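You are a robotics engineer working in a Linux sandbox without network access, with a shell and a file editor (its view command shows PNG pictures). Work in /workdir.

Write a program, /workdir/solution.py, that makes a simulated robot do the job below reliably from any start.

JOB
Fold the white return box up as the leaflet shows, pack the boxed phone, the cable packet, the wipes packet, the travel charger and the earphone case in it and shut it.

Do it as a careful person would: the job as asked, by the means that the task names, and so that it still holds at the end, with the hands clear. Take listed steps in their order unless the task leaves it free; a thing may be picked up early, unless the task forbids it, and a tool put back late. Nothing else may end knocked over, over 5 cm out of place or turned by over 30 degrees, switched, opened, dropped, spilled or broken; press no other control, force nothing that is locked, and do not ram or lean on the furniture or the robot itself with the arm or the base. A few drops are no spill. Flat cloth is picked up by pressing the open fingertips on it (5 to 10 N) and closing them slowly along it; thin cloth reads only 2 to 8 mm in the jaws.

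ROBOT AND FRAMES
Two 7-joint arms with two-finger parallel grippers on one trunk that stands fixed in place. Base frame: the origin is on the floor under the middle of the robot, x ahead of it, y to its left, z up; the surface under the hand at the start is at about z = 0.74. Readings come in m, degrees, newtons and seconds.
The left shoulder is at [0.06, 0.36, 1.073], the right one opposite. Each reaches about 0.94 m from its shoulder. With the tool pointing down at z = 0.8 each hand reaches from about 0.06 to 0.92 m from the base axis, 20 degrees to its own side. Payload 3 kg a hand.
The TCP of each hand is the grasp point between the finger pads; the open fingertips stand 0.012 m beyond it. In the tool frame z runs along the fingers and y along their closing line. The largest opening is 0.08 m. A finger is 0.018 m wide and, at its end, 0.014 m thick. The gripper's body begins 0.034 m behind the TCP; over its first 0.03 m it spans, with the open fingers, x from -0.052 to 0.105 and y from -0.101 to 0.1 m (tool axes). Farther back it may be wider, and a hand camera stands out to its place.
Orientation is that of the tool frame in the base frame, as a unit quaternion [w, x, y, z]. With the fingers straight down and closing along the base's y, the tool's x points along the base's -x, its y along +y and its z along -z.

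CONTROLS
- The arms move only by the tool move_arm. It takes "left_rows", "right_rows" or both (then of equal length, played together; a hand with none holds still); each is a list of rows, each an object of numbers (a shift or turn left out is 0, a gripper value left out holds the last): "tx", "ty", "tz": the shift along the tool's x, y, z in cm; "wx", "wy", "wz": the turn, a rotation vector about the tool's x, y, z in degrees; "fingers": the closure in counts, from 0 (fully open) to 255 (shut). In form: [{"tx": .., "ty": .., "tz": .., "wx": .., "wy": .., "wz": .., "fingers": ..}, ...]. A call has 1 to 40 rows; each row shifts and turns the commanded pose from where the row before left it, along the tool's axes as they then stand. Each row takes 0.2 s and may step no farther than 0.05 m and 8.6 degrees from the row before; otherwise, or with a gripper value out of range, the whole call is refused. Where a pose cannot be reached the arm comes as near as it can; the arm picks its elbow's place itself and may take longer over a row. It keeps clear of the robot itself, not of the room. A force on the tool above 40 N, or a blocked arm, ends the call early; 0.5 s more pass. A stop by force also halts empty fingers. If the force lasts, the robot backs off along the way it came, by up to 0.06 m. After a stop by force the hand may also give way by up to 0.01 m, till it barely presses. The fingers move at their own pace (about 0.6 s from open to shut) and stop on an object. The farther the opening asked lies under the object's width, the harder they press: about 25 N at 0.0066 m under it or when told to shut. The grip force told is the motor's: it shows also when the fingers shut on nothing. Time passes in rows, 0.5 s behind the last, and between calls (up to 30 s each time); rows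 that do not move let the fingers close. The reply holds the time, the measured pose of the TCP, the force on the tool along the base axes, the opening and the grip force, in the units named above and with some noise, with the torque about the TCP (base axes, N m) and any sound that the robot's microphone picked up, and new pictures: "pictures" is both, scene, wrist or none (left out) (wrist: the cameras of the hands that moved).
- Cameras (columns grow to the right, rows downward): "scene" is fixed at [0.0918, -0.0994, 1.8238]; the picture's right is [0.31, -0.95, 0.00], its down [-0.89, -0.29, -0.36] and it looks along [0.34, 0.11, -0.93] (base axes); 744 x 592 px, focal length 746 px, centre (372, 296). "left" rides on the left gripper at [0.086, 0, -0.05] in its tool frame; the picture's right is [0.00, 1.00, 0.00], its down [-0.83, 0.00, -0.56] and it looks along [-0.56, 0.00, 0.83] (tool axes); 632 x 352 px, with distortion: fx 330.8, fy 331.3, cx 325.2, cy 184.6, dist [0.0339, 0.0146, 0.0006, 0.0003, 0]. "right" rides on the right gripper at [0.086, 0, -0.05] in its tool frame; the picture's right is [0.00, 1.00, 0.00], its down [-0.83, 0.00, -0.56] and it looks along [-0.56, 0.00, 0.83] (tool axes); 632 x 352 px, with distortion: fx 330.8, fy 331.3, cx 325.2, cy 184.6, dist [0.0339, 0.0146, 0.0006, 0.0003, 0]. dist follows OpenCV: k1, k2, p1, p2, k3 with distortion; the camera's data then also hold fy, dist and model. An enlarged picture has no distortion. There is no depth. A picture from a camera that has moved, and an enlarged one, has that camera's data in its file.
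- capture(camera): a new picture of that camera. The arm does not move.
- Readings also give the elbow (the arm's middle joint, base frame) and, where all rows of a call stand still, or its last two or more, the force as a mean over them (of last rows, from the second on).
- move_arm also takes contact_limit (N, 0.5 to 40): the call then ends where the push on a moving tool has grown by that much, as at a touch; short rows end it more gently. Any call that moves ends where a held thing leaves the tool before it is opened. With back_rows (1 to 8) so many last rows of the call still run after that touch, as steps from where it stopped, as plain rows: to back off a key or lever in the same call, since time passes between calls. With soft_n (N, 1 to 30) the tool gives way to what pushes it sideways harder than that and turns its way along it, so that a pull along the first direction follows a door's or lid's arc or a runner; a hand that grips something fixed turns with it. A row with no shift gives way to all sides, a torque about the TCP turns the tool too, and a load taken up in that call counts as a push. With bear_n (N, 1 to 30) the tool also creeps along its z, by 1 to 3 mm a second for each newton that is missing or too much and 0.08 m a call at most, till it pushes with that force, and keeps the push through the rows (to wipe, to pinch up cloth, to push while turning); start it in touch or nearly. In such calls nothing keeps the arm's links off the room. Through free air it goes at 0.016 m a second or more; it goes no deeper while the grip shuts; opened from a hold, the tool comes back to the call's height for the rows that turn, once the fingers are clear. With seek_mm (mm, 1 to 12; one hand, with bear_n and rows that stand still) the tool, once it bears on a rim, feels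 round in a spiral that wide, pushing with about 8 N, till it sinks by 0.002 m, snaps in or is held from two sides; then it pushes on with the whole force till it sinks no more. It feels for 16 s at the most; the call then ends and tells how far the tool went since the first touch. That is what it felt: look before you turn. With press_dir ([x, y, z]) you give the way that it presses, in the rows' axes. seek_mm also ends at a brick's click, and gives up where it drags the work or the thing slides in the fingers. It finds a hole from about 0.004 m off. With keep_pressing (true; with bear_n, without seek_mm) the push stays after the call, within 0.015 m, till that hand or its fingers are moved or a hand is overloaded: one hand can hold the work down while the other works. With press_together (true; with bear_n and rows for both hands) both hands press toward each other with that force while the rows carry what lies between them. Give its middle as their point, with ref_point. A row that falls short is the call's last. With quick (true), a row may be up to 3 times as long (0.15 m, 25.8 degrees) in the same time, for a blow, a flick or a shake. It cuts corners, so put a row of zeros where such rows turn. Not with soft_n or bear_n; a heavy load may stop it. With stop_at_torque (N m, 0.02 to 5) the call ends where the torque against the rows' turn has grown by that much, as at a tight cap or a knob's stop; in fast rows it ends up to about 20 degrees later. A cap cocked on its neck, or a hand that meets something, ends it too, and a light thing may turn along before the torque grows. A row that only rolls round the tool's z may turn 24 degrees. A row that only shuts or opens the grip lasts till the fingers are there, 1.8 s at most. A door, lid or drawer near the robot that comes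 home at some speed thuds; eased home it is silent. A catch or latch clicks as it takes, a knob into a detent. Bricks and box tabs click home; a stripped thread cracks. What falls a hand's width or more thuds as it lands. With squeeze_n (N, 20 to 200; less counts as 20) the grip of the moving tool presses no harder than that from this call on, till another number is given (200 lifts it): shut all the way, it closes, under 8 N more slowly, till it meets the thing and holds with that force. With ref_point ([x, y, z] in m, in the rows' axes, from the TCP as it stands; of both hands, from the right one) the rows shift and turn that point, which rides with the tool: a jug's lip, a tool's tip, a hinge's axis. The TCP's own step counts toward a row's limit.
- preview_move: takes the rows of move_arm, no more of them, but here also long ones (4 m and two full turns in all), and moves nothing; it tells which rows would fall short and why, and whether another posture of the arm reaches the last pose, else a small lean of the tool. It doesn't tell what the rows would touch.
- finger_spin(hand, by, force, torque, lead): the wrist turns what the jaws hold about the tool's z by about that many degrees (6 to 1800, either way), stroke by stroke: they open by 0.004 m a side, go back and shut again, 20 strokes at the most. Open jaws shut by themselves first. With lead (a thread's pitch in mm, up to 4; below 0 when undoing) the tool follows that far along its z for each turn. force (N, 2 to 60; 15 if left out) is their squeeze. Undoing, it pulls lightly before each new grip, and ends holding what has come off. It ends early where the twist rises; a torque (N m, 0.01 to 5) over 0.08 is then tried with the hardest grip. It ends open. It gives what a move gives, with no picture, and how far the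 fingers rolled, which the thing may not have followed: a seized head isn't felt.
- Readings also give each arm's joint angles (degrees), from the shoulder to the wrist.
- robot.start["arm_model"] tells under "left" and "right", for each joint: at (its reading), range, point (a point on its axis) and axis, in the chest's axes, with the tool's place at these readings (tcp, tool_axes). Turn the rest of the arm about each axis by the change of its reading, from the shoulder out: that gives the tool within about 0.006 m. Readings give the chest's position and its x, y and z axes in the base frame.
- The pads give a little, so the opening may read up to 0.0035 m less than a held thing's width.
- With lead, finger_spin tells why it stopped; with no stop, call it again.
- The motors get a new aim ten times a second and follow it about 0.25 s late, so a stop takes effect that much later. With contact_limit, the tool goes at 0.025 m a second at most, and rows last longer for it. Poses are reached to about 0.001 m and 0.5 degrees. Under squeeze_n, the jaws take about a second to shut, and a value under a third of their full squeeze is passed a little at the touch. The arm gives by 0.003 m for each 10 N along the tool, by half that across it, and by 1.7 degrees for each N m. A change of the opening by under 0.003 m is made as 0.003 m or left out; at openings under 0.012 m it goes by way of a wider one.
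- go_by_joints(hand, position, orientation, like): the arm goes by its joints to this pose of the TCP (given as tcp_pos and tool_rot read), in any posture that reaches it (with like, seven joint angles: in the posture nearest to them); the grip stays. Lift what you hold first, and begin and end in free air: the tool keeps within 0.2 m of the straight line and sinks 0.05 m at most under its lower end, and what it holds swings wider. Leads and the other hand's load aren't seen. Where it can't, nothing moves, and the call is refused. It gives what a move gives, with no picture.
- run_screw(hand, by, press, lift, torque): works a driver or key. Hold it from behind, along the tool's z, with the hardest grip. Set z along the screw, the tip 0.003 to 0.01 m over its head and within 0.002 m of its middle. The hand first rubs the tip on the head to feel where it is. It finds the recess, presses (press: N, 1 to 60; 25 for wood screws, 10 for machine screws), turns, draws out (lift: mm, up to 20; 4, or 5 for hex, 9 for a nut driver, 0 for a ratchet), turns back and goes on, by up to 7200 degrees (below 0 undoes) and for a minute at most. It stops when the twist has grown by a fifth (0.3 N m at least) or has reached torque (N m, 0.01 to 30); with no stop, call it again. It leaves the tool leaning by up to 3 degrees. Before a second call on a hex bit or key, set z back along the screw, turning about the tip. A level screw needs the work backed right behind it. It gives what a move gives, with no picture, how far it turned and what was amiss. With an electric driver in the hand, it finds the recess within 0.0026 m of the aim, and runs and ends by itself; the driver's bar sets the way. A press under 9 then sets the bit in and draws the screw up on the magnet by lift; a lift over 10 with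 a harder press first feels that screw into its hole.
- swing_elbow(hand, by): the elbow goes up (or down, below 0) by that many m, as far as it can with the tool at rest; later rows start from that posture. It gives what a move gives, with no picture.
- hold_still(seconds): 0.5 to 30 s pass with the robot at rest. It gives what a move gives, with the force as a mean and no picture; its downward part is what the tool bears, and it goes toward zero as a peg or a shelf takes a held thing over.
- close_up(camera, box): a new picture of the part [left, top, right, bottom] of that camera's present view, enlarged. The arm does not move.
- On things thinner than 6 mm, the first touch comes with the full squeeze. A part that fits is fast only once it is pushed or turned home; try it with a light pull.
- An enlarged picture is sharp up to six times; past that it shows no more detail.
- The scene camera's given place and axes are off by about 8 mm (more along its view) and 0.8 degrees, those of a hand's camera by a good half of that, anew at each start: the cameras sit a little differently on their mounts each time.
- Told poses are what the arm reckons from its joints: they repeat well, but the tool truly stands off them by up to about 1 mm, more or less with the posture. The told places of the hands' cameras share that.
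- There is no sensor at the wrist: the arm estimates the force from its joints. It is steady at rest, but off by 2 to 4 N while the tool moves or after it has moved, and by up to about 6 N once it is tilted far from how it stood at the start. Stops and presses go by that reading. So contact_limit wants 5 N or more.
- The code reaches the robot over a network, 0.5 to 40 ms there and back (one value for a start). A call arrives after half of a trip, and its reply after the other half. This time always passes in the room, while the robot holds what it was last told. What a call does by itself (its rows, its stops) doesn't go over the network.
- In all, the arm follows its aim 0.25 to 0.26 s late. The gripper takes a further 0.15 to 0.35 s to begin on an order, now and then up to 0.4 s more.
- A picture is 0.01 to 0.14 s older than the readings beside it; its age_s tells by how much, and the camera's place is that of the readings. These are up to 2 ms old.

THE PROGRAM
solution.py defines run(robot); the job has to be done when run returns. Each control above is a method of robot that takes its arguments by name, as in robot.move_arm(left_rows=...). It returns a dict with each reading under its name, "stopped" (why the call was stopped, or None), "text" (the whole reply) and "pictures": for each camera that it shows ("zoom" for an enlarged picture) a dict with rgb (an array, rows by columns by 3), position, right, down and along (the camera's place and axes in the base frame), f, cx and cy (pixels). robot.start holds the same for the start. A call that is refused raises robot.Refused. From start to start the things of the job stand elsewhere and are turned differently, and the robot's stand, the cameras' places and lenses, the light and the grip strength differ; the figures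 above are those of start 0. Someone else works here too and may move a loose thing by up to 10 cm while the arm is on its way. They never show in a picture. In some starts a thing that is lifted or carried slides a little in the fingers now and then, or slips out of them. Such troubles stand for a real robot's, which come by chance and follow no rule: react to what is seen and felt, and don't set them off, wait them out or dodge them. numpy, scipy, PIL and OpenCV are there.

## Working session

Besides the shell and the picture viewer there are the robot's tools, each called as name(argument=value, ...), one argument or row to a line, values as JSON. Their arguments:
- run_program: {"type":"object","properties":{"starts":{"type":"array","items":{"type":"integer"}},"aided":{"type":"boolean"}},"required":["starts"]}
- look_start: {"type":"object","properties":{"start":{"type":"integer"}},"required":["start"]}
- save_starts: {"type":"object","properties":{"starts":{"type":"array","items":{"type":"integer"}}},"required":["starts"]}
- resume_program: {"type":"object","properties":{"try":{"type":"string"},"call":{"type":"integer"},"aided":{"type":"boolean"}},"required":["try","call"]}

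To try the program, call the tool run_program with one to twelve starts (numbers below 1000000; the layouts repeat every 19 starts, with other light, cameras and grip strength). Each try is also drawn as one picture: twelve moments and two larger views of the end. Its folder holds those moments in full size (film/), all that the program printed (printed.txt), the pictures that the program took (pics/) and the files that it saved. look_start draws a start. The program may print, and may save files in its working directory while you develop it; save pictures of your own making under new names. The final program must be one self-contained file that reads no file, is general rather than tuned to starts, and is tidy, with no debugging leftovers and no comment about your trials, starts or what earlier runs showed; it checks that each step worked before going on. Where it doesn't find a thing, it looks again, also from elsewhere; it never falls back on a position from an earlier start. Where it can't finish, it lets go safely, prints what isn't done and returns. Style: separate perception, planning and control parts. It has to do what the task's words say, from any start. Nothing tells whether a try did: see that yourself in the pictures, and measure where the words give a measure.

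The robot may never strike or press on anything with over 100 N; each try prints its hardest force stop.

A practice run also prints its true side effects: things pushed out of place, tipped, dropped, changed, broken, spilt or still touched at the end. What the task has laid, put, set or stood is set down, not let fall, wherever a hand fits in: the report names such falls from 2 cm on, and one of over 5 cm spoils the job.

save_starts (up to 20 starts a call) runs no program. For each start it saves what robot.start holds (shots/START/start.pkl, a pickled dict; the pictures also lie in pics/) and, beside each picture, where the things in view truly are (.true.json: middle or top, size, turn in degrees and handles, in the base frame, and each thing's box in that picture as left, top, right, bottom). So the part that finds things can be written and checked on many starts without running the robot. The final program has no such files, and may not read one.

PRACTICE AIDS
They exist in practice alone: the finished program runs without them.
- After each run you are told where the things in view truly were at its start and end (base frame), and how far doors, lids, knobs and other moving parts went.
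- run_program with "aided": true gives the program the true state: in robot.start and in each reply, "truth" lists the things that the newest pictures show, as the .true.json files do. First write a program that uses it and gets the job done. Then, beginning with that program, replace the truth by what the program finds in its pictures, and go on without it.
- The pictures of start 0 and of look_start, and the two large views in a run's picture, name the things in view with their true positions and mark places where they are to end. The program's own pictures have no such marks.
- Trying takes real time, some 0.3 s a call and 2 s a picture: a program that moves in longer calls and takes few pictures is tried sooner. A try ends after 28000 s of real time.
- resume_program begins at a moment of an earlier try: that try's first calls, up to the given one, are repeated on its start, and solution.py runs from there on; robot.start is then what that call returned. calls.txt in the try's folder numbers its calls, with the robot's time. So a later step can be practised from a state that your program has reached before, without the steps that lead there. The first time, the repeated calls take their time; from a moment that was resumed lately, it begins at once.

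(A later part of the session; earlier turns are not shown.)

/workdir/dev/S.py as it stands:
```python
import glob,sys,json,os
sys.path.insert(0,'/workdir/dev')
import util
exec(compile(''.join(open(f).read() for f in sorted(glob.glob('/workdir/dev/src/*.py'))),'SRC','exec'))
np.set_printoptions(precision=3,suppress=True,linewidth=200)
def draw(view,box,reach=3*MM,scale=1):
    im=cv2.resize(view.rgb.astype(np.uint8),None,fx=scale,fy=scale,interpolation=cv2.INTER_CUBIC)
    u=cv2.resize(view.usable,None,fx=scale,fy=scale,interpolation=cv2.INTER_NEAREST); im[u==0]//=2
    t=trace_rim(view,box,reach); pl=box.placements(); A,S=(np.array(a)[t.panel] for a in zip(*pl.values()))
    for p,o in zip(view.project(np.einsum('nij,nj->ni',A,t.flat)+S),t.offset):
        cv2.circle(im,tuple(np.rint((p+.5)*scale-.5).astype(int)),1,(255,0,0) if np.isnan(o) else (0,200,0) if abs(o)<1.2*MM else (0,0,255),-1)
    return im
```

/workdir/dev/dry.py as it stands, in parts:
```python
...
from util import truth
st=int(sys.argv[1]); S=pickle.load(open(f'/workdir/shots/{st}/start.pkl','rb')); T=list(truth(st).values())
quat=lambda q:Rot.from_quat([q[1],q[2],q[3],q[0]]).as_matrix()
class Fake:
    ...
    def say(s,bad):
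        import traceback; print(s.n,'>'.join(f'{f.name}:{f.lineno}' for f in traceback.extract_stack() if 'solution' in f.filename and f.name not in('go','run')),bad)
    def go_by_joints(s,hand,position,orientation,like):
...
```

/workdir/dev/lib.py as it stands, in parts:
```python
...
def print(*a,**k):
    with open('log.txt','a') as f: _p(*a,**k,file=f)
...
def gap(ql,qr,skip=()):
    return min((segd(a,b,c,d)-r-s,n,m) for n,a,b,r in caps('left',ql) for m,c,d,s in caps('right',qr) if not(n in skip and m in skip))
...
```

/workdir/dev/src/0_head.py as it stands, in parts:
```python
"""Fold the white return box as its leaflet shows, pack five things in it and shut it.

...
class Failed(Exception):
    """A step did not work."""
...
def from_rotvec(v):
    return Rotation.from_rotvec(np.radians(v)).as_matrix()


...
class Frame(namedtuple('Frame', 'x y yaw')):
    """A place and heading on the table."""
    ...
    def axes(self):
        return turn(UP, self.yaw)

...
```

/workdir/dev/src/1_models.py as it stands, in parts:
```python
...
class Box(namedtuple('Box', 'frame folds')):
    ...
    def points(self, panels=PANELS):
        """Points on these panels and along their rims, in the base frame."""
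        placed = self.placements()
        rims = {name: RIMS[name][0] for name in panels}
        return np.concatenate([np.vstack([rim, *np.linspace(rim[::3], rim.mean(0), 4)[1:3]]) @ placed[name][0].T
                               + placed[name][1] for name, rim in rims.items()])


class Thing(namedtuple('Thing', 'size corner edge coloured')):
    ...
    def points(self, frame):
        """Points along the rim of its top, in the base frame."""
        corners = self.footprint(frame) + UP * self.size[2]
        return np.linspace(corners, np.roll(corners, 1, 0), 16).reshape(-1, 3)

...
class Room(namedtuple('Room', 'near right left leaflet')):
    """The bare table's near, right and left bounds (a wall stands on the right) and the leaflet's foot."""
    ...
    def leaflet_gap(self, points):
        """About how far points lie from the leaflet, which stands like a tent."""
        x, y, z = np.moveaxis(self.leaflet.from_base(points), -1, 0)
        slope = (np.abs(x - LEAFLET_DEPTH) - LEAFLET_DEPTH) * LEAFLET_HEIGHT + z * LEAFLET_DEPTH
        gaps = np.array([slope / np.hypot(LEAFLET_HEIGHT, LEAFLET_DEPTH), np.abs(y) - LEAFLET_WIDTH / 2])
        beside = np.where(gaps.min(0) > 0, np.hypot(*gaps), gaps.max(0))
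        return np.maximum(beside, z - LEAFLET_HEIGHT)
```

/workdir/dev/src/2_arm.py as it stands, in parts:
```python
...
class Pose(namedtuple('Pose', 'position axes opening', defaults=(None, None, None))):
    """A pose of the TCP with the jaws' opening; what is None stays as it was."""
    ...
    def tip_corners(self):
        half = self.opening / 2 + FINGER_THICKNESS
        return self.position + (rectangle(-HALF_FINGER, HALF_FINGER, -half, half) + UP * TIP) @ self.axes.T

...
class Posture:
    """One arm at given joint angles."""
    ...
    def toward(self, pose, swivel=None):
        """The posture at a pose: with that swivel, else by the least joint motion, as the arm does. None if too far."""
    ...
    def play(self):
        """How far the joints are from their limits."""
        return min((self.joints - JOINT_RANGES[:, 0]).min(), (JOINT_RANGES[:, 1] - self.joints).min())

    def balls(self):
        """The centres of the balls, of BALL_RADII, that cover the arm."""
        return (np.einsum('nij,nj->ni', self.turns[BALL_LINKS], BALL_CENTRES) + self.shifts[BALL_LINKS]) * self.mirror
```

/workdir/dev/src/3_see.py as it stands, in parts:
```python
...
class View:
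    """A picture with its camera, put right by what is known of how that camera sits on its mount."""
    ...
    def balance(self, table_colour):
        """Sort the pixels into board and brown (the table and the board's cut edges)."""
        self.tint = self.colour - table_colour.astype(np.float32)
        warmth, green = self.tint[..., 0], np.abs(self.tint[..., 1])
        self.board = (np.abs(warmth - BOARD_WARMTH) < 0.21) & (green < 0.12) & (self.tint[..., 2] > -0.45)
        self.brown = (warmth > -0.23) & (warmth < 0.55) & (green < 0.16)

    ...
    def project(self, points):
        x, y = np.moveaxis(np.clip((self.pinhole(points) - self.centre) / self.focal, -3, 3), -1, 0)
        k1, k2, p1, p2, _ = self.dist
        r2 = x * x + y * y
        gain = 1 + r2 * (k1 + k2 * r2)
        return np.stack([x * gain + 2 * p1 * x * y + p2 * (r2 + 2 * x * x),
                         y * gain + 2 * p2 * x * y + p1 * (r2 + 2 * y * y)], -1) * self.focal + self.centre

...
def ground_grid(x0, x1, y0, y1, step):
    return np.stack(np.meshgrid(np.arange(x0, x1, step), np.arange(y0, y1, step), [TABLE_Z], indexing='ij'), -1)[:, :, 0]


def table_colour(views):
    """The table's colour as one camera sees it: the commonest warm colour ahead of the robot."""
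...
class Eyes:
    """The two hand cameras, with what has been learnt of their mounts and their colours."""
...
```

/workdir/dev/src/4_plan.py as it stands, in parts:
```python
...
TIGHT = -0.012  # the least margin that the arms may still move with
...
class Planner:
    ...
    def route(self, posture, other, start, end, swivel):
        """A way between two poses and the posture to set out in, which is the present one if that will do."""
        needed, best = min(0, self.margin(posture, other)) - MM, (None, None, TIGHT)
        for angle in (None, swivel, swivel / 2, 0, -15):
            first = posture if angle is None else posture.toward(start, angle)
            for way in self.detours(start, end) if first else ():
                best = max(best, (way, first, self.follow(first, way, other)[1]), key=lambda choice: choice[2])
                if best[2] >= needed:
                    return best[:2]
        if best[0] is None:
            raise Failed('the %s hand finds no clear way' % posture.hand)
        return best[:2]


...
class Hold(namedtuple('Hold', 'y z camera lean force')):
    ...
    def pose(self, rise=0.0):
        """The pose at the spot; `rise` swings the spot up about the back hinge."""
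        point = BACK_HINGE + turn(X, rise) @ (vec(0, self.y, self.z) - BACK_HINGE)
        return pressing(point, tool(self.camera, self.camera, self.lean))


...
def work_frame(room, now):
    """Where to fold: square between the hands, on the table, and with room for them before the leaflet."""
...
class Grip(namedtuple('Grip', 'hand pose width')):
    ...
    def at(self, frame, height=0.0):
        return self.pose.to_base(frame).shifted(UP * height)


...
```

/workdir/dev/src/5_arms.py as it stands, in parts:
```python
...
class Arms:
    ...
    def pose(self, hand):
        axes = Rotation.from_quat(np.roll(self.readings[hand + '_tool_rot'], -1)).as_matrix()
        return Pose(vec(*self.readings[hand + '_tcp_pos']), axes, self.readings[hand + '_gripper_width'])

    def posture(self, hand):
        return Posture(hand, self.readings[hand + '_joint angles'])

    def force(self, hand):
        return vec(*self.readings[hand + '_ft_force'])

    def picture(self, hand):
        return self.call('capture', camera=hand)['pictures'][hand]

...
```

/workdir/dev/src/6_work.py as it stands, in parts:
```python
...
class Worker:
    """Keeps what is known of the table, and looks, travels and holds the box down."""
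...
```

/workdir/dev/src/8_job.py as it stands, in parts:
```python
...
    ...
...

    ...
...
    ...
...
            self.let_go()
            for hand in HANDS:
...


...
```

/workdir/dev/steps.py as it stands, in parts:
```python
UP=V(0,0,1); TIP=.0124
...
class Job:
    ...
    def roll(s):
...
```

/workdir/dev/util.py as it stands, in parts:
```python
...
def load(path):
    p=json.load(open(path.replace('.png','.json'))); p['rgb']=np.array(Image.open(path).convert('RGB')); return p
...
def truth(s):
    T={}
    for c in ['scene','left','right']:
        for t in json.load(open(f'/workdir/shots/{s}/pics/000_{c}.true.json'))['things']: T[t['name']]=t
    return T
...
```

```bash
        self.held = None
        for hand in HANDS:
            opening = self.arms.pose(hand).opening
            self.arms.attempt({hand: [STILL.opened(min(OPEN, opening + 0.012))]})
            self.rise(hand, self.free_height())

    # ---- looking ----

    def notice(self, view):
        """Note where the things on the table lie, as far as this view shows them whole."""
        for name, frame in self.things.items():
            if name not in self.packed:
                seen = sight_thing(view, name, lambda place: np.linalg.norm(place - frame.origin) < 0.16)
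                if seen and seen.whole > 0.9:
                    self.things[name] = seen.frame

    def look(self, hand, expected=(), move=True):
        """Find the box anew. The folds in `expected` have been worked on, and may be at any angle."""
        if move:
            self.watch(hand)
        guess, views = self.box.folded(dict(expected)), [self.eyes.view(hand)]
        ranges = {name: (-12, 124) for name in expected}
        loose = [name for name, angle in guess.folds.items() if name != 'top']
        for shift in (self.near * 0.07 + UP * 0.08, UP * 0.2, None):
            found = locate_box(views, guess, ranges, loose)
            if found:
                self.box = found
                return self.notice(views[-1])
            if shift is not None:
                self.approach(hand, [self.here(hand).shifted(shift)])
                views.append(self.eyes.view(hand))
        raise Failed('the box is not in sight')

    # ---- holding the box down ----

    def hold(self, spot):
        """Press the box down with one hand, watched by the other, which is returned."""
        hand = self.lid_hand if spot.camera[1] > 0 else self.front_hand
        worker = OTHER[hand]
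        if self.held is not spot:
            self.release()
            self.watch(worker)
        for _ in range(3):
            if self.held is spot:
                return worker
            self.approach(hand, [spot.pose()])
            self.look(worker, move=False)
            frame = self.box.frame
            self.press(hand, spot)
            self.look(worker, move=False)
            if np.linalg.norm(self.box.frame.origin - frame.origin) < 8 * MM:
                self.held = spot
        raise Failed('the box does not stay under the hand')

    def press(self, hand, spot):
        pose = spot.pose()
        rise = self.box.fold('back') + 10 if spot is ON_LID_ROOT else 0
        way_down = [spot.pose(angle).shifted(UP * 0.012) for angle in np.linspace(rise, 0, 1 + int(rise / 8))]
        self.go(hand, [way_down[0].at_height(self.here(hand).position[2]), way_down[0].shifted(UP * 0.03)])
        self.go(hand, way_down + [pose.shifted(UP * 5 * MM)], contact_limit=12)
        self.go(hand, [pose.shifted(UP * MM)])
        before = self.felt(hand)
        pose = pose.shifted(-UP * 6 * MM)
        self.go(hand, [pose], step=3.5 * MM)
        push = self.felt(hand) - before
        deeper = np.clip((spot.force - push[2]) / max(push[2], 8) * 6 * MM, -3 * MM, 7 * MM)
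        self.go(hand, [pose.shifted(vec(*push[:2] / 4000, -deeper))], step=3 * MM)
        if (self.felt(hand) - before)[2] < spot.force / 2:
            raise Failed('the hand does not bear on the box')

    def release(self):
        """Take the holding hand off the box and back to its own side."""
        if self.held:
            hand = self.lid_hand if self.held.camera[1] > 0 else self.front_hand
            self.held = None
            self.watch(hand)
EOF
cat > 7_fold.py <<'EOF'


# ======================================================================================
# Control: folding and shutting the box
# ======================================================================================

CREASE_TIME = 5  # seconds that a fold is kept over-bent, so that it springs back less


class Folder(Worker):
    """The steps of the leaflet."""

    def fold_until(self, name, angle, spot, action, tries=4):
        """Work on a panel, with the box held down at a spot, until it rests at this angle or beyond."""
        what = 'folding the %s' % (name if isinstance(name, str) else name[0])
        self.insist(what, lambda: action(self.hold(spot)), lambda: self.box.fold(name) >= angle, tries)

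    def lift(self, name, edge, spot, angle=9):
        """Raise a flat panel off the table by pressing a finger's pad against its edge."""
        def pad_end(hand):
            pose = self.here(hand)
            point = pose.position + pose.axes @ vec(0, np.sign(pose.axes[:, 1] @ edge.out) * OPEN / 2, TIP)
            return (point - edge.hinge) @ edge.out - edge.width, point[2]

        def action(hand):
            way_in = [edge.pad(edge.width + 7 * MM, z * MM) for z in (50, 20, 8, 3, 0, -1.5)]
            self.approach(hand, way_in + edge.lift(0, 0, 0, 52))
            self.go(hand, way_in[:2])
            self.go(hand, way_in[2:])
            table, before, depth = pad_end(hand)[1], self.felt(hand) @ edge.out, 2.5 * MM
            self.go(hand, [edge.pad(edge.width + d * MM, table - z * MM) for d, z in ((3, 1), (1, 1.5), (-1, 2))]
                    + [edge.pad(edge.width - depth, table - 2.5 * MM)])
            for _ in range(4):
                slack, force = pad_end(hand)[0], self.felt(hand) @ edge.out - before
                squeeze = slack + depth
                more = (18 - force) / np.clip(force / max(squeeze, 0.5 * MM), 1800, 7000)
                if force > 11:
                    break
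                depth += min(more, 3 * MM)
                self.go(hand, [edge.pad(edge.width - depth, table - 2.5 * MM)])
            arc = edge.lift(np.clip(slack, -5 * MM, 4 * MM), np.clip(squeeze + more, 2 * MM, 11 * MM), table, 52)
            self.go(hand, arc + [edge.pad(edge.width + 7 * MM, edge.width / 2 + 0.03, 0)])
            self.look(hand, {name: 20})

        self.fold_until(name, angle, spot, action)

    def bend(self, name, edge, spot, top, angle):
        """Push a raised panel over to `top` from outside, so that it springs back to `angle` or beyond."""
        def action(hand):
            start = np.clip(self.box.fold(name), 8, 70) + 2
            first = edge.bend(start).shifted(edge.out * 7 * MM)
            arc = [edge.bend(a) for a in np.linspace(start, top, 12)]
            self.approach(hand, [first] + arc)
            self.go(hand, [first])
            self.go(hand, arc)
            self.arms.wait(CREASE_TIME)
            self.go(hand, [edge.bend(a) for a in np.linspace(top, 55, 5)] + [edge.bend(55).shifted(UP * 0.04)])
            self.look(hand, {name: angle + 4})

        self.fold_until(name, angle, spot, action)

    def fold_sides(self):
        sides = int(self.near[0]), -int(self.near[0])
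        for k in sides:
            self.lift(('side', k), side_edge(k, -0.065), ON_FLOOR)
        for k in sides[::-1]:
            self.bend(('side', k), side_edge(k, 0.02), ON_LID, 151, 79)

    def fold_ears(self, end, spot):
        def action(hand):
            way_in, pinch, way_out = ear_paths(k, end, np.clip(self.box.fold(name) - 15, -15, 50))
            self.approach(hand, way_in)
            self.go(hand, way_in[:2])
            self.go(hand, way_in[2:], step=0.01)
            self.go(hand, [pinch])
            self.arms.wait(CREASE_TIME)
            self.go(hand, way_in[-1:])
            self.go(hand, way_out)
            self.look(hand, {name: 90})

        for k in int(self.near[0]), -int(self.near[0]):
            name = 'ear', k, end
            self.fold_until(name, 80, spot, action)

    def raise_front_wall(self):
        def action(hand):
            way_in, carry, way_back = front_paths(self.near)
            self.approach(hand, way_in + carry)
            self.go(hand, [way_in[0].shifted(UP * 0.02)])
            self.go(hand, way_in)
            self.go(hand, [STILL.opened(0)], squeeze_n=30)
            self.go(hand, carry)
            self.arms.wait(3)
            self.go(hand, way_back + [STILL.opened(0.05)])
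            self.box = self.box.folded({'top': 5})
            self.look(hand, {'front': 44, 'inner': 30})

        self.lift('inner', inner_edge(self.near), ON_REAR_FLOOR)
        self.fold_until('front', 30, ON_REAR_FLOOR, action)

    def lock_front_wall(self):
        """Roll the inner wall over the ears, pinch the two walls together and press until the tabs click home."""
        def action(hand):
            path, clicks = roll_path(self.near), self.arms.clicks
            self.approach(hand, path)
            self.go(hand, path[:2])
            self.go(hand, path[2:], squeeze_n=35)
            self.arms.wait(3)
            self.go(hand, [STILL.opened(0.015)] + [STILL] * 3)
            self.go(hand, [Pose(vec(0, -0.079, 0.022), None, 0.0075)] + [STILL] * 6)
            for z in (16, 13, 11, 9, 8):
                self.go(hand, [Pose(vec(0, -0.079, z * MM))], step=2 * MM)
                self.arms.wait(1)
                if self.arms.clicks >= clicks + 2 or self.felt(hand)[2] > 33:
                    break
            self.go(hand, [STILL.opened(0.04), STILL, STILL])
            self.box = self.box.folded({'top': 85, 'inner': 95})
            self.look(hand, {'front': 90})

        self.fold_until('front', 84, ON_LID, action)

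    def raise_lid(self):
        """Stand the back wall and the lid up, with the flap's raised edge as the handle."""
        def action(hand):
            path = stand_path(self.box, 92)
            self.approach(hand, path)
            self.go(hand, path)
            self.arms.wait(1)
            self.go(hand, path[:-6:-1] + [path[-5].shifted(Y * 0.12)])
            self.box = self.box.folded({'lid': 0})
            self.look(hand, {'back': 36})

        self.lift('flap', flap_edge(self.near), ON_LID_ROOT, 15)
        self.fold_until('back', 15, ON_WALL_LEANING, action)

    def fold_lid_rims(self):
        for k in int(self.near[0]), -int(self.near[0]):
            self.lift(('wing', k), wing_edge(k, 0.206), ON_LID_ROOT)
            self.bend(('wing', k), wing_edge(k, 0.235), ON_LID_ROOT, 152, 81)
        self.bend('flap', flap_edge(Y), ON_LID_ROOT, 108, 54)

    def crease_lid(self):
        def action(hand):
            path = stand_path(self.box, 90) + crease_path((90, lid) for lid in np.linspace(5, 45, 7))
            self.approach(hand, path)
            self.go(hand, path)
            self.arms.wait(3)
            self.go(hand, crease_path([(90, 35), (90, 25), (75, 22), (60, 22), (45, 20), (30, 20)]))
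            self.go(hand, [self.here(hand).shifted(vec(0, 0.04, 0.04))])
            self.look(hand, {'back': 36, 'lid': 20})

        self.fold_until('lid', 12, ON_WALL_LEANING, action)

    def tuck_lid(self):
        """Lower the lid with one hand while the other bends the flap in behind the front wall."""
        front, hand, near = self.front_hand, self.hold(ON_WALL_LEANING), self.near
        back = min(30, self.box.fold('back'))
        swing = [on_lid(near, b, 15 + b / 6, 0.135, 35) for b in np.linspace(back, 90, 8)]
        swing += [on_lid(near, 90, *values) for values in ((36, 0.12, 36), (41, 0.1, 40), (45, 0.085, 45))]
        first = on_lid(near, back, 20, 0.135, 35).shifted(vec(0, 0.015, 0))
        self.approach(hand, [first] + swing + [caliper(near, lid) for lid in (50, 93)])
        self.go(hand, [first.shifted(UP * 0.04), first])
        self.go(hand, swing)
        self.held = None
        self.go(front, [self.here(front).shifted(by * MM) for by in (UP * 3, vec(0, -30, 8))]
                + [Pose(vec(0, -0.14, 0.11), None, 0.06)])
        self.go(hand, [caliper(near, 50).shifted(Y * 4 * MM), caliper(near, 56)], step=0.01)
        self.go(front, [on_flap(56, 55).shifted(vec(0, -0.02, 0.012)), on_flap(56, 55)])
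        folds = [(56, flap) for flap in (60, 70, 80, 90, 98, 105, 105)]
        folds += [(58, 107), (60, 108), (63, 108), (66, 108), (66, 108), (69, 108), (72, 107), (75, 106), (75, 106)]
        away = [on_flap(75, 106).shifted(by * MM) for by in (vec(0, -4, 0), vec(0, -38, 10))]
        self.arms.move({front: self.in_base([on_flap(*pair) for pair in folds] + away),
                        hand: self.in_base([caliper(near, lid) for lid in [*(pair[0] for pair in folds), 77, 79]])})
        self.go(hand, [caliper(near, lid) for lid in (85, 90, 93)], step=3 * MM)
        self.arms.wait(CREASE_TIME)
        self.go(hand, [caliper(near, 93).shifted(vec(0, 3, 5) * MM)])
        self.box = self.box.folded({'flap': 90})
        self.go(hand, [self.here(hand).at_height(0.15)])
        self.look(front, {'back': 90, 'lid': 90})

    def shut(self):
        self.crease_lid()
        self.insist('shutting the lid', self.tuck_lid, lambda: self.box.fold('back') + self.box.fold('lid') > 173)
EOF
cat > 8_job.py <<'EOF'


# ======================================================================================
# Control: moving the things and the blank, and the job as a whole
# ======================================================================================

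Transfer = namedtuple('Transfer', 'grip target floor')
HOVER = 0.085


class Job(Folder):

    # ---- finding everything ----

    def survey(self):
        self.arms.move({hand: [self.arms.aims[hand].at_height(1.2).opened(OPEN)] for hand in HANDS})
        views = []
        for number in (1, 0, 2, 3):
            self.arms.move({hand: [outlook(hand, number)] for hand in HANDS})
            views += [self.eyes.view(hand) for hand in HANDS]
            if number != 1:
                self.eyes.learn_colours(views)
                self.box = self.eyes.find_blank(views[-4:])
                if self.box:
                    self.room = find_room(views)
                    self.planner = Planner(self.room)
                    return
        raise Failed('the flat box is not in sight')

    def calibrate(self):
        """Look at the flat blank from several sides, to learn how the cameras sit on the hands."""
        views = []
        for hand, y, own in ((self.front_hand, -0.1, -Y), (self.lid_hand, 0.2, Y)):
            for shift, z, camera in ((0.1 * self.near, 0.16, self.near), (0.05 * own, 0.12, own), (0 * own, 0.2, own),
                                     (0.08 * self.near, 0.2, -self.near)):
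                pose = Pose(vec(0, y, z) + shift, tool(camera), OPEN).to_base(self.box.frame)
                if self.planner.posture(hand, [pose], 20, self.arms.posture(OTHER[hand]))[1] >= 0:
                    self.travel(hand, [pose])
                    views.append(self.eyes.view(hand))
            self.retire(hand)
            views.append(self.eyes.view(hand))
        box = self.eyes.calibrate(views, self.box)
        if not box:
            self.survey()
            raise Failed('the pictures of the flat box do not agree')
        self.box = box

    def search(self, names):
        """Look for these things all over the table and in the box."""
        def allowed(place):
            return self.room.inset(place) > -0.02 and self.room.leaflet_gap(place) > 0

        found = {name: [] for name in names}
        for number in range(len(OUTLOOKS)):
            for hand in HANDS:
                self.retire(hand, number)
            for view in [self.eyes.view(hand) for hand in HANDS]:
                for name in names:
                    found[name] += [s for s in [sight_thing(view, name, allowed)] if s and s.whole > 0.55]
            if all(any(s.whole > 0.9 for s in sightings) for sightings in found.values()):
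                break
        for name, sightings in found.items():
            if not sightings:
                raise Failed('the %s is not in sight' % name)
            self.things[name] = min(sightings, key=lambda s: s.misfit + 0.01 * (1 - s.whole)).frame

    # ---- moving a thing ----

    def floor_under(self, frame):
        """How high a thing at this frame lies over the table."""
        x, y, _ = self.box.frame.from_base(frame.origin)
        return BOARD if abs(x) < 0.1 and abs(y) < 0.08 else 0.0

    def obstacles(self, name):
        others = [THINGS[other].points(frame) + UP * self.floor_under(frame)
                  for other, frame in self.things.items() if other != name]
        return np.concatenate([self.box.points(set(PANELS) - {'floor'}), *others])

    def carry_way(self, name, transfer):
        """The poses that carry a thing to above its target with the arm clear, or None."""
        grip, source, obstacles = transfer.grip, self.things[name], self.obstacles(name)
        start, end = grip.at(source, self.floor_under(source)), grip.at(transfer.target, transfer.floor)
        other = Posture.solve(OTHER[grip.hand], outlook(OTHER[grip.hand]), 10)
        if any(self.planner.posture(grip.hand, [pose], 20, other)[1] < 0 for pose in (start, end)):
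            return None
        for path in carry_ways(self.room, self.box, grip, THINGS[name], start, end, obstacles):
            if self.planner.posture(grip.hand, [start.shifted(UP * HOVER), start, *path, end], 20, other)[1] >= 0:
                return path
        return None

    def free_grips(self, name, spans, offset=0.0, leans=(0,)):
        """The grips that leave the fingers room round the thing, those of the nearer hand first."""
        frame, obstacles = self.things[name], self.obstacles(name)
        for hand in sorted(HANDS, key=lambda hand: -SIDE[hand] * frame.y):
            for grip in grips(name, frame, hand, spans, offset, leans):
                if min(grip.at(frame, self.floor_under(frame) + z).gap(obstacles) for z in (0, 0.03, 0.06)) > MM:
                    yield grip

    def into_box(self, name):
        """Transfers that put a thing in its slot."""
        slot = SLOTS[name]
        x, y, yaw = slot_frame(name, self.box.frame)
        return [Transfer(grip, Frame(x, y, yaw + 180 * (k < 0)), BOARD)
                for k in (1, -1) for grip in self.free_grips(name, [slot.span], k * slot.offset)]

    def onto_table(self, name, zones):
        """Transfers that put a thing on a free place outside these zones."""
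        zones = zones + [THINGS[other].footprint(frame) for other, frame in self.things.items() if other != name]
        places = parking_places(self.room, name, self.things[name], zones)
        for lean in (0, 15, 30):
            choices = list(self.free_grips(name, (1, 0), leans=[lean]))
            yield from (Transfer(grip, place, 0.0) for place in places[:40:4] for grip in choices)

    def move_thing(self, name, transfers):
        """Take a thing and set it down, by the first workable one of the transfers that the function lists."""
        for _ in range(4):
            transfer, path = next(((t, path) for t in transfers() for path in [self.carry_way(name, t)] if path),
                                  (None, None))
            if not transfer:
                return False
            grip, source = transfer.grip, self.things[name]
            start = grip.at(source, self.floor_under(source))
            self.retire(OTHER[grip.hand])
            self.travel(grip.hand, [start.shifted(UP * HOVER), start, *path, grip.at(transfer.target, transfer.floor)])
            self.arms.move({grip.hand: [start.shifted(UP * HOVER)]})
            self.sight(grip.hand, name)
            if (np.linalg.norm(self.things[name].origin - source.origin) < 0.015
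                    and abs(wrap(self.things[name].yaw - source.yaw)) < 10):
                self.take(name, grip)
                self.put(name, transfer)
                return True
        raise Failed('the %s does not stay where it is' % name)

    def sight(self, hand, name):
        """Find a thing anew from where the hand is, or else from afar."""
        frame = self.things[name]
        seen = sight_thing(self.eyes.view(hand), name, lambda place: np.linalg.norm(place - frame.origin) < 0.16,
                           self.floor_under(frame))
        if seen:
            self.things[name] = seen.frame._replace(yaw=frame.yaw + wrap(seen.frame.yaw - frame.yaw, 180))
        else:
            self.search([name])
            raise Failed('the %s is no longer where it was' % name)

    def take(self, name, grip):
        hand, frame = grip.hand, self.things[name]
        pose = grip.at(frame, self.floor_under(frame))
        self.arms.move({hand: [pose.shifted(UP * 0.045), pose.shifted(UP * 0.022)]})
        self.arms.move({hand: [pose]}, contact_limit=8)
        self.arms.move({hand: [STILL.opened(0)]}, squeeze_n=35)
        self.arms.wait(0.5)
        if not -6 * MM < self.arms.pose(hand).opening - grip.width < 3 * MM:
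            raise Failed('the fingers did not close on the %s' % name)

    def put(self, name, transfer):
        grip, hand = transfer.grip, transfer.grip.hand
        start, end = self.arms.aims[hand], grip.at(transfer.target, transfer.floor)
        path = self.carry_way(name, transfer) or carry_path([start, end], grip, THINGS[name], self.obstacles(name))
        self.arms.move({hand: path})
        if transfer.floor:
            self.look(hand, move=False)
            x, y, yaw = slot_frame(name, self.box.frame)
            transfer = transfer._replace(target=Frame(x, y, transfer.target.yaw + wrap(yaw - transfer.target.yaw, 180)))
            end = grip.at(transfer.target, transfer.floor).opened(None)
            self.arms.move({hand: [end.at_height(path[-1].position[2])]})
        self.arms.attempt({hand: [end.shifted(-UP * MM).opened(None)]}, contact_limit=8)
        self.arms.move({hand: [STILL.opened(grip.width + 6 * MM), STILL]})
        self.things[name] = transfer.target
        self.arms.move({hand: [self.arms.aims[hand].shifted(UP * HOVER), STILL.opened(OPEN)]})
        self.sight(hand, name)

    def park(self, name, zones):
        if not self.move_thing(name, lambda: self.onto_table(name, zones)):
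            raise Failed('there is no way to move the %s' % name)

    def pack(self, name):
        def action():
            if not self.move_thing(name, lambda: self.into_box(name)):
                self.park(name, [self.box.frame.to_base(BLANK)])

        def done():
            x, y, _ = self.box.frame.from_base(THINGS[name].footprint(self.things[name])).T
            return np.abs(x).max() < 0.0935 and y.min() > -0.0685 and y.max() < 0.078

        self.release()
        self.insist('packing the %s' % name, action, done, 5)
        self.packed.append(name)

    # ---- moving the blank ----

    def make_room(self):
        """Put aside the things that lie where the blank has to go or the fingers have to work."""
        def in_the_way():
            frames = frames_between(self.box.frame, work_frame(self.room, self.box.frame), 6)
            zones = [frame.to_base(BLANK) for frame in frames]
            for name, frame in self.things.items():
                corners = THINGS[name].footprint(frame)
                if polygon_gap(corners, zones[-1]) < 0.035 or min(polygon_gap(corners, z) for z in zones) < 0.012:
                    return name, zones
            return None

        self.insist('making room', lambda: self.park(*in_the_way()), lambda: not in_the_way(), 9)

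    def cage_choice(self, frames):
        """The corners and the ways for the cameras that leave the arms most room all along these frames."""
        hands, best = (self.front_hand, self.lid_hand), (TIGHT, None)
        for k, *cameras in itertools.product((1, -1), (-Y, self.near), (Y, self.near)):
            poses = cage(k, cameras, 6 * MM)
            margin = min(self.planner.posture(hand, [pose.to_base(frame) for frame in frames], 20)[1]
                         for hand, pose in zip(hands, poses))
            best = max(best, (margin, (k, cameras)), key=lambda choice: choice[0])
            if margin > 0:
                break
        if not best[1]:
            raise Failed('the hands have no room to move the box')
        return best[1]

    def shift_blank(self):
        """Slide the flat blank to the work place between two fingers that stand in opposite corners."""
        self.make_room()
        hands, target = (self.front_hand, self.lid_hand), work_frame(self.room, self.box.frame)
        frames = frames_between(self.box.frame, target, 4)
        k, cameras = self.cage_choice(frames)
        for hand, pose in zip(hands, cage(k, cameras, 6 * MM)):
            self.travel(hand, [pose.shifted(UP * 0.12).opened(OPEN).to_base(frames[0])] + [pose.to_base(f) for f in frames])
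        self.box = locate_box([self.eyes.view(hand) for hand in hands], self.box, {}) or self.box
        if np.linalg.norm(self.box.frame.origin - frames[0].origin) > 0.015:
            raise Failed('the box has been moved')

        def poses(gap, heights, frames):
            return {hand: [pose.shifted(UP * height).to_base(frame) for frame in frames]
                    for hand, pose, height in zip(hands, cage(k, cameras, gap), heights)}

        here = [self.box.frame]
        for height, step in ((0.06, 0.015), (0.008, 0.02), (-2 * MM, 3 * MM)):
            self.arms.move(poses(6 * MM, [height] * 2, here), step)
        heights = [self.arms.pose(hand).position[2] - TABLE_Z - TIP for hand in hands]
        self.arms.move(poses(6 * MM, heights, here))
        self.arms.move(poses(1.5 * MM, heights, here), 3 * MM)
        reach = np.abs(target.to_base(BLANK) - self.box.frame.to_base(BLANK)).max()
        self.arms.move(poses(1.5 * MM, heights, frames_between(self.box.frame, target, 3 + int(reach / 0.008))))
        self.box = self.box.moved(target)
        self.arms.move(poses(4 * MM, heights, [target]))
        self.arms.move(poses(4 * MM, [0.1] * 2, [target]))
        for hand in hands:
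            self.watch(hand)
        self.look(self.front_hand, move=False)

    def place_blank(self):
        def done():
            target = work_frame(self.room, self.box.frame)
            return np.abs(target.to_base(BLANK) - self.box.frame.to_base(BLANK)).max() < 0.015

        self.insist('moving the flat box', self.shift_blank, done)
        self.make_room()

    # ---- the job ----

    def steps(self):
        return [('find the box', self.survey),
                ('set up the cameras', lambda: self.insist('setting up the cameras', self.calibrate)),
                ('find the things', lambda: self.search(THINGS)),
                ('lay the flat box between the hands', self.place_blank),
                ('fold the sides up', self.fold_sides),
                ('fold the front ears in', lambda: self.fold_ears(-1, ON_LID)),
                ('raise the front wall', self.raise_front_wall),
                ('roll the front wall over and lock it', self.lock_front_wall),
                ('fold the back ears in', lambda: self.fold_ears(1, ON_WALL)),
                ('raise the back wall and the lid', self.raise_lid),
                ("fold the lid's wings and flap", self.fold_lid_rims),
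                *(('pack the ' + name, lambda name=name: self.pack(name)) for name in THINGS),
                ('shut the box', self.shut)]

    def withdraw(self):
        if self.planner:
            self.let_go()
            for hand in HANDS:
                self.retire(hand)


def run(robot):
    job = Job(robot)
    steps = job.steps()
    try:
        while steps:
            steps[0][1]()
            steps.pop(0)
        print('The box is folded, packed and shut.')
    except Failed as failure:
        print('Stopped: %s. Not done: %s.' % (failure, '; '.join(name for name, _ in steps)))
    try:
        job.withdraw()
    except Failed as failure:
        print('The hands could not be taken away: %s.' % failure)
EOF
python3 - <<'EOF'
s=open('3_see.py').read()
s=s.replace("""            return guess
    raise Failed('the box is not where it should be')
""","""            return guess
    return None
""").replace('''"""Find the box near where it was. Folds in `ranges` may be anywhere in theirs, `loose` ones a little off."""''','''"""The box near where it was, or None. Folds in `ranges` may be anywhere in theirs, `loose` ones a little off."""''')
open('3_see.py','w').write(s)
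EOF
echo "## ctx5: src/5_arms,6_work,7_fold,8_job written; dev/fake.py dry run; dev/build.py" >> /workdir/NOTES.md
```

```text
(no output)
```

```bash
cd /workdir/dev; cat > fake.py <<'EOF'
#!/usr/bin/env python3
"""kinematic dry run of src/*: fake.py START..."""
import sys,pickle,traceback,time
from S import *
import S as G
def caller(name):
    f=sys._getframe()
    while f:
        if f.f_code.co_name==name: return f.f_locals
        f=f.f_back
def where():
    return '>'.join(f'{f.name}' for f in traceback.extract_stack() if f.filename=='SRC' and f.name not in('go','run','move','attempt','call','<lambda>','insist','fold_until'))
def room_of(st):
    f=f'/workdir/shots/room_{st%19}.pkl'
    if os.path.exists(f): r=pickle.load(open(f,'rb')); return Room(*r[:3],Frame(*r[3]))
    V=[View(util.load(f'/workdir/shots/{st}/pics/000_{c}.png'),c,None if c=='scene' else .08) for c in('scene','left','right')]
    for v in V: v.balance(table_colour([v]))
    return real_find_room(V[:1])
real_find_room=find_room
class Fake:
    class Refused(Exception): pass
    def __init__(s,st):
        S0=pickle.load(open(f'/workdir/shots/{st}/start.pkl','rb')); s.T=util.truth(st); s.room=room_of(st); s.st=st
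        s.P={h:Posture(h,S0[h+'_joint angles']) for h in HANDS}
        s.cmd={h:Pose(vec(*S0[h+'_tcp_pos']),np.diag([-1.,1,-1]),.08) for h in HANDS}; s.t=0; s.n=0; s.pics=0; s.start=s.reply(); s.said=set(); s.job=None
    def reply(s):
        r={'t':s.t,'stopped':None,'text':'','pictures':{h:None for h in HANDS}}
        for h in HANDS:
            p=s.cmd[h]; pos=p.position.copy(); pos[2]+=max(0,TABLE_Z-p.tip_corners()[:,2].min())
            r.update({h+'_tcp_pos':pos,h+'_tool_rot':np.roll(Rotation.from_matrix(p.axes).as_quat(),1),h+'_ft_force':[0,0,0],h+'_gripper_width':p.opening,h+'_joint angles':s.P[h].joints})
        return r
    def check(s,bad,hands):
        def note(k,v,lim):
            if v<lim: bad[k]=min(bad.get(k,9),round(float(v),3))
        B={h:s.P[h].balls() for h in HANDS}
        g=np.linalg.norm(B['left'][:,None]-B['right'],axis=2)-BALL_RADII[:,None]-BALL_RADII; both=np.outer(BALL_LINKS==6,BALL_LINKS==6)
        note('hands',g[both].min(),.008); note('arms',g[~both].min(),.02)
        for h in hands:
            note(h+' play',s.P[h].play(),6); note(h+' wall',(B[h][:,1]-BALL_RADII).min()-s.room.right,.002); note(h+' leaflet',(s.room.leaflet_gap(B[h])-BALL_RADII).min(),0)
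            note(h+' table',(B[h][:,2]-BALL_RADII).min()-TABLE_Z,.004)
            j=s.job
            if j and j.things:
                me=(caller('move_thing') or {}).get('name')
                for n,f in j.things.items():
                    if n!=me: note(h+' '+n,s.cmd[h].gap(THINGS[n].points(f)+UP*j.floor_under(f)),.002)
                w=where()
                if 'travel' in w or 'move_thing' in w: note(h+' box',s.cmd[h].gap(j.box.points()),.001 if 'rise' not in w else -1)
    def move_arm(s,left_rows=None,right_rows=None,**k):
        s.n+=1; bad={}; rows={h:v for h,v in(('left',left_rows),('right',right_rows)) if v}
        assert len(set(map(len,rows.values())))==1 and all(len(v)<=40 for v in rows.values())
        for i in range(max(map(len,rows.values()))):
            dt=.2
            for h,v in rows.items():
                r=v[i]; p=s.cmd[h]; g=lambda *k:np.array([r.get(x,0) for x in k]); t,w=g('tx','ty','tz')/100,g('wx','wy','wz')
                assert np.linalg.norm(t)<=.05 and np.linalg.norm(w)<=8.6,(t,w,where())
                o=.08*(1-r['fingers']/255) if 'fingers' in r else p.opening
                if caller('take') and o==0: o=caller('take')['grip'].width
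                s.cmd[h]=Pose(p.position+p.axes@t,p.axes@from_rotvec(w),o)
                if 'contact_limit' in k: dt=max(dt,np.linalg.norm(t)/.025)
                P=s.P[h].toward(s.cmd[h])
                if P is None: bad[h+' no ik']=s.cmd[h].position.round(3)
                else: s.P[h]=P
            s.check(bad,rows); s.t+=dt
        s.t+=.5; s.say(bad); return s.reply()
    def say(s,bad):
        if bad: print('  ',s.n,where(),bad)
    def go_by_joints(s,hand,position,orientation,like):
        s.n+=1; bad={}; q0=s.P[hand].joints; dev=0
        for f in np.linspace(0,1,8):
            s.P[hand]=P=Posture(hand,q0+(np.array(like)-q0)*f); s.check(bad,[hand]); dev=max(dev,np.linalg.norm((P.turns[-1]@TCP_AT_ZERO+P.shifts[-1])*P.mirror-position))
        if dev>.02: bad['dev']=round(dev,3)
        s.t+=2; s.say(bad); return s.reply()
    def capture(s,**k): s.n+=1; s.pics+=1; return s.reply()
    def hold_still(s,seconds): s.n+=1; s.t+=seconds; return s.reply()
def dry(st):
    f=Fake(st); T=f.T; B=T['white return box']
    Eyes.view=lambda s,h:s.arms.picture(h); Eyes.learn_colours=lambda s,v:None
    Eyes.find_blank=lambda s,v:Box(Frame(*B['centre'][:2],B['yaw']),{}); Eyes.calibrate=lambda s,v,b:(print('   cal views',len(v)) if len(v)<9 else 0,b)[1]
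    G.find_room=lambda v:f.room
    G.locate_box=lambda v,b,r,l=():b
    G.sight_thing=lambda v,n,a,h=0:Sighting(f.job.things.get(n) or Frame(*T[n]['centre'][:2],T[n]['yaw']),0,1)
    def felt(s,h):
        p=caller('press')
        if p: return vec(0,0,27 if 'before' in p else 0)
        p=caller('action')
        return p['edge'].out*(18 if 'before' in p else 0) if p and 'edge' in p else vec(0,0,0)
    Worker.felt=felt
    job=f.job=Job(f); t0=time.time(); print('START',st,np.round(f.room[:3],3),np.round(f.room.leaflet,2),'box',np.round(B['centre'][:2],2),B['yaw'],'work',np.round(work_frame(f.room,Frame(*B['centre'][:2],B['yaw'])),3))
    real=Job.put
    def put(s,name,tr):
        if not tr.floor: print('   park',name,tr.grip.hand,np.round(s.things[name],2),'->',np.round(tr.target,2),'lean %.0f'%np.degrees(np.arccos(-tr.grip.pose.axes[2,2])))
        real(s,name,tr)
    job.put=put.__get__(job)
    try:
        for name,step in job.steps():
            t=time.time(); step()
            if time.time()-t>12: print('   slow',name,'%.0f'%(time.time()-t))
            if name.startswith(os.environ.get('UNTIL','~')): break
        job.withdraw()
    except Failed as e: print('   FAILED',name,e)
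    print('   end t=%.0f calls=%d pics=%d cpu=%.0f'%(f.t,f.n,f.pics,time.time()-t0),flush=True)
if __name__=='__main__':
    for a in sys.argv[1:]: dry(int(a))
EOF
export OMP_NUM_THREADS=1 OPENBLAS_NUM_THREADS=1; timeout 550 python3 fake.py 8 2>&1 | cut -c1-220
```

```text
START 8 [ 0.278 -0.45   0.498] [ 0.76 -0.09 -1.  ] box [ 0.5  -0.01] 177.0 work [  0.508   0.035 180.   ]
   1 survey {'right wall': -0.023}
   2 survey {'right wall': -0.023}
   5 survey {'right wall': -0.023}
   9 calibrate>travel>swing {'dev': np.float64(0.022)}
   22 calibrate>retire>travel>swing {'dev': np.float64(0.214)}
Traceback (most recent call last):
  File "/workdir/dev/fake.py", line 103, in <module>
    for a in sys.argv[1:]: dry(int(a))
                           ~~~^^^^^^^^
  File "/workdir/dev/fake.py", line 96, in dry
    t=time.time(); step()
                   ~~~~^^
  File "SRC", line 1887, in <lambda>
  File "SRC", line 1307, in insist
  File "SRC", line 1664, in calibrate
  File "SRC", line 1348, in travel
  File "SRC", line 1256, in swing
AttributeError: 'NoneType' object has no attribute 'hand'
```

```bash
cd /workdir/dev; python3 - <<'EOF'
s=open('src/4_plan.py').read()
s=s.replace("(None, None, TIGHT)","(None, None, -np.inf)").replace("        if best[0] is None:\n            raise Failed('the %s hand finds no clear way'","        if best[2] < TIGHT:\n            raise Failed('the %s hand finds no clear way'")
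open('src/4_plan.py','w').write(s)
s=open('fake.py').read()
s=s.replace("    return real_find_room(V[:1])","""    r=real_find_room(V[:1]); g=ground_grid(r.near+.03,r.near+.55,-.95,0,.004); px=V[0].project(g)
    b=cv2.morphologyEx((V[0].at(V[0].brown*V[0].usable,px)).astype(np.uint8),cv2.MORPH_OPEN,np.ones((5,5),np.uint8))
    n,l,stt,_=cv2.connectedComponentsWithStats(b); b=(b>0)&(stt[l,4]>300); ys=g[0,:,1]
    return r._replace(right=min(-.57,np.percentile(ys[b[b.any(1)].argmax(1)],6)))""")
s=s.replace("bad['dev']=round(dev,3)","bad['dev']=(round(float(dev),3),q0.round(),np.round(like))")
open('fake.py','w').write(s)
EOF
export OMP_NUM_THREADS=1 OPENBLAS_NUM_THREADS=1; python3 -c "
from fake import *
for s in range(19): r=room_of(s); print(s,np.round(r[:3],3),np.round(r.leaflet,2))
"; timeout 500 python3 fake.py 8 2>&1 | cut -c1-220
```

```text
0 [ 0.286 -0.57   0.47 ] [0.67 0.06 0.  ]
1 [ 0.598 -0.682  0.454] [ 1.1   0.28 -2.  ]
2 [ 0.39  -0.586  0.39 ] [0.85 0.03 7.  ]
3 [ 0.402 -0.594  0.41 ] [0.88 0.01 2.  ]
4 [ 0.322 -0.57   0.448] [ 0.72  0.08 -6.  ]
5 [ 0.458 -0.602  0.522] [ 0.95 -0.07  2.  ]
6 [ 0.394 -0.59   0.346] [ 0.84 -0.05 -8.  ]
7 [ 0.378 -0.679  0.426] [ 0.83 -0.   -4.  ]
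8 [ 0.278 -0.57   0.498] [ 0.76 -0.09 -1.  ]
9 [ 0.278 -0.67   0.45 ] [ 0.75 -0.15  4.  ]
10 [ 0.386 -0.57   0.414] [0.85 0.03 1.  ]
11 [ 0.418 -0.686  0.402] [ 0.86 -0.17 -4.  ]
12 [ 0.282 -0.57   0.394] [ 0.74 -0.13 -8.  ]
13 [ 0.338 -0.682  0.426] [ 0.77 -0.03 -7.  ]
14 [ 0.298 -0.57   0.494] [ 0.75 -0.04 -4.  ]
15 [ 0.334 -0.57   0.478] [  0.74   0.04 -11.  ]
16 [ 0.394 -0.646  0.478] [ 0.85 -0.03 -8.  ]
17 [ 0.374 -0.638  0.482] [ 0.77 -0.15 -4.  ]
18 [ 0.45  -0.646  0.382] [ 0.9  -0.14  0.  ]
START 8 [ 0.278 -0.57   0.498] [ 0.76 -0.09 -1.  ] box [ 0.5  -0.01] 177.0 work [  0.508   0.035 180.   ]
   9 calibrate>travel>swing {'dev': (0.022, array([ 36.,  -1.,   2., 149.,   0.,  32.,  35.]), array([-58.,   7.,  94., 149., -12.,  32.,  44.]))}
   22 calibrate>retire>travel>swing {'dev': (0.214, array([-137.,   36.,  149.,  136.,  -18.,   77.,   21.]), array([ 38., -35., -27., 136., -16.,  76.,  19.]))}
   28 calibrate>travel>swing {'right play': -6.208, 'dev': (0.084, array([  6., -13.,  20., 162.,   9.,  30.,  21.]), array([-147.,   12.,  170.,  162.,   -4.,   30.,   30.]))}
   29 calibrate>travel>swing {'right play': -6.208}
   36 calibrate>travel>swing {'dev': (0.068, array([-84.,  16., 102., 144., -24.,  42., -51.]), array([ 29.,  -4., -11., 145.,  -1.,  39., -67.]))}
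   37 calibrate>travel>swing {'dev': (0.036, array([ 29.,  -4., -11., 145.,  -1.,  39., -67.]), array([-57., -15.,  77., 144.,  22.,  42., -85.]))}
   39 calibrate>travel>swing {'right play': -37.641, 'dev': (0.125, array([ -22.,  -22.,   48.,  157.,   25.,   41., -172.]), array([-177.,   17.,  202.,  158.,   10.,   38., -161.]))}
   40 calibrate>travel>swing {'right play': -37.641}
   41 calibrate>travel>swing {'right play': -0.781}
   43 calibrate>retire>travel {'right wall': -0.002, 'right play': -2.228}
   44 calibrate>retire>travel>swing {'right play': -2.228, 'dev': (0.209, array([-159.,   31.,  166.,  137.,   -7.,   74.,   11.]), array([ 21., -31., -14., 137.,  -7.,  74.,  11.]))}
   53 place_blank>shift_blank>make_room>park>move_thing>travel {'left play': 5.75}
   54 place_blank>shift_blank>make_room>park>move_thing>travel>swing {'left play': 5.82, 'dev': (0.038, array([-26.,  -9.,  51., 168.,  22.,  18.,  24.]), array([-115.,    9.,  129.,  168.,  -22.,   18.,   53.]))}
   55 place_blank>shift_blank>make_room>park>move_thing>travel>swing {'left play': 5.823}
   park cable packet left [   0.37    0.25 -161.  ] -> [   0.38    0.3  -161.  ] lean 0
   65 place_blank>shift_blank>make_room>park>move_thing>put {'left play': 5.525}
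   82 place_blank>shift_blank>watch>approach>travel>swing {'dev': (0.034, array([-43.,  16.,  65., 139., -24.,  37., -49.]), array([-60.,  55.,  85., 134., -66.,  63., -23.]))}
   119 fold_sides>bend>hold>approach>travel>swing {'dev': (0.022, array([-61.,  10.,  74., 144., -18.,  34., -63.]), array([ 14.,   3.,   0., 145.,  -0.,  33., -76.]))}
   204 lock_front_wall>hold>approach>travel>swing {'dev': (0.022, array([-61.,  10.,  74., 144., -18.,  34., -63.]), array([ 14.,   3.,   0., 145.,  -0.,  33., -76.]))}
   257 fold_ears>action>look>watch>approach>travel>swing {'dev': (0.038, array([-31.,  21.,  66., 145., -39.,  32., -22.]), array([ 40.,   8.,   0., 147.,  -0.,  25., -50.]))}
   264 fold_ears>action>approach>travel>swing {'dev': (0.032, array([-13.,  55.,  49.,  85., -36.,  69., -48.]), array([ 17.,  42.,   7.,  87.,  -1.,  61., -67.]))}
   265 fold_ears>action {'right leaflet': -0.002}
   273 fold_ears>action>look>watch>approach>travel>swing {'dev': (0.021, array([ 11.,   3.,   3., 145.,  -0.,  33., -75.]), array([-61.,  10.,  74., 144., -18.,  34., -63.]))}
   296 raise_lid>lift>action>look>watch>approach>travel>swing {'dev': (0.025, array([-27.,   4.,  41., 144.,  -4.,  33., -73.]), array([-69.,  20.,  80., 143., -33.,  38., -52.]))}
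   312 raise_lid>action>approach>travel>swing {'dev': (0.022, array([-61.,  10.,  74., 144., -18.,  34., -63.]), array([ 14.,   3.,   0., 145.,  -0.,  33., -76.]))}
   319 raise_lid>action>look>watch>approach>travel>swing {'dev': (0.026, array([-26.,   3.,  40., 144.,  -4.,  33., -73.]), array([-69.,  20.,  80., 143., -33.,  38., -52.]))}
   324 fold_lid_rims>lift>hold>watch>approach>travel>rise {'right wall': 0.001}
   325 fold_lid_rims>lift>hold>watch>approach>travel {'right wall': 0.001}
   334 fold_lid_rims>lift>action>approach>travel>swing {'right wall': 0.001, 'dev': (0.095, array([-89.,  21., 103., 141., -28.,  47., -55.]), array([ 45.,  -6., -31., 143.,  -4.,  42., -72.]))}
   335 fold_lid_rims>lift>action>approach>travel>swing {'dev': (0.042, array([ 45.,  -6., -31., 143.,  -4.,  42., -72.]), array([-57., -15.,  72., 142.,  21.,  45., -91.]))}
   345 fold_lid_rims>lift>action>look>watch>approach>travel>swing {'dev': (0.048, array([ 42.,  -6., -27., 143.,  -4.,  42., -73.]), array([-117.,    7.,  131.,  142.,   -8.,   43.,  -70.]))}
   350 fold_lid_rims>bend>action>approach>travel>swing {'dev': (0.04, array([-94.,  15., 108., 142., -21.,  45., -60.]), array([-57., -15.,  72., 142.,  21.,  45., -91.]))}
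   360 fold_lid_rims>bend>action>look>watch>approach>travel>swing {'dev': (0.049, array([ 45.,  -6., -31., 143.,  -4.,  42., -72.]), array([-116.,    8.,  130.,  142.,   -9.,   43.,  -69.]))}
   372 fold_lid_rims>lift>action>look>watch>approach>travel {'right wall': -0.022}
   373 fold_lid_rims>lift>action>look>watch>approach>travel>swing {'right wall': -0.022}
   383 fold_lid_rims>bend>action>approach>travel>swing {'dev': (0.04, array([-96.,  14., 110., 142., -19.,  44., -62.]), array([-57., -15.,  72., 142.,  21.,  45., -91.]))}
   385 fold_lid_rims>bend>action>approach>travel>swing {'right play': -14.536, 'dev': (0.074, array([-58., -16.,  65., 144.,  21.,  44., -99.]), array([-172.,    7.,  179.,  145.,   -0.,   42.,  -84.]))}
   386 fold_lid_rims>bend>action>approach>travel>swing {'right play': -14.536, 'dev': (0.022, array([-172.,    7.,  179.,  145.,   -0.,   42.,  -84.]), array([-109.,   16.,  114.,  144.,  -21.,   45.,  -69.]))}
   397 pack>action>move_thing>retire>travel>swing {'dev': (0.226, array([-110.,   52.,  132.,  134.,  -36.,   87.,   38.]), array([ 61., -45., -43., 135., -29.,  82.,  32.]))}
   402 pack>action>move_thing>travel>swing {'dev': (0.047, array([-98.,  15., 112., 142., -20.,  46., -61.]), array([-54., -16.,  69., 142.,  20.,  46., -91.]))}
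   404 pack>action>move_thing>travel>swing {'right play': -31.123, 'dev': (0.078, array([-64., -14.,  58., 144.,  17.,  45., -98.]), array([-195.,    8.,  189.,  145.,    2.,   43.,  -87.]))}
   405 pack>action>move_thing>travel>swing {'right play': -31.123}
Trouble packing the earphone case: the right hand finds no clear way.
Trouble packing the earphone case: the right hand finds no clear way.
Trouble packing the earphone case: the right hand finds no clear way.
Trouble packing the earphone case: the right hand finds no clear way.
Trouble packing the earphone case: the right hand finds no clear way.
   FAILED pack the earphone case no success in packing the earphone case
   end t=649 calls=429 pics=58 cpu=322
```

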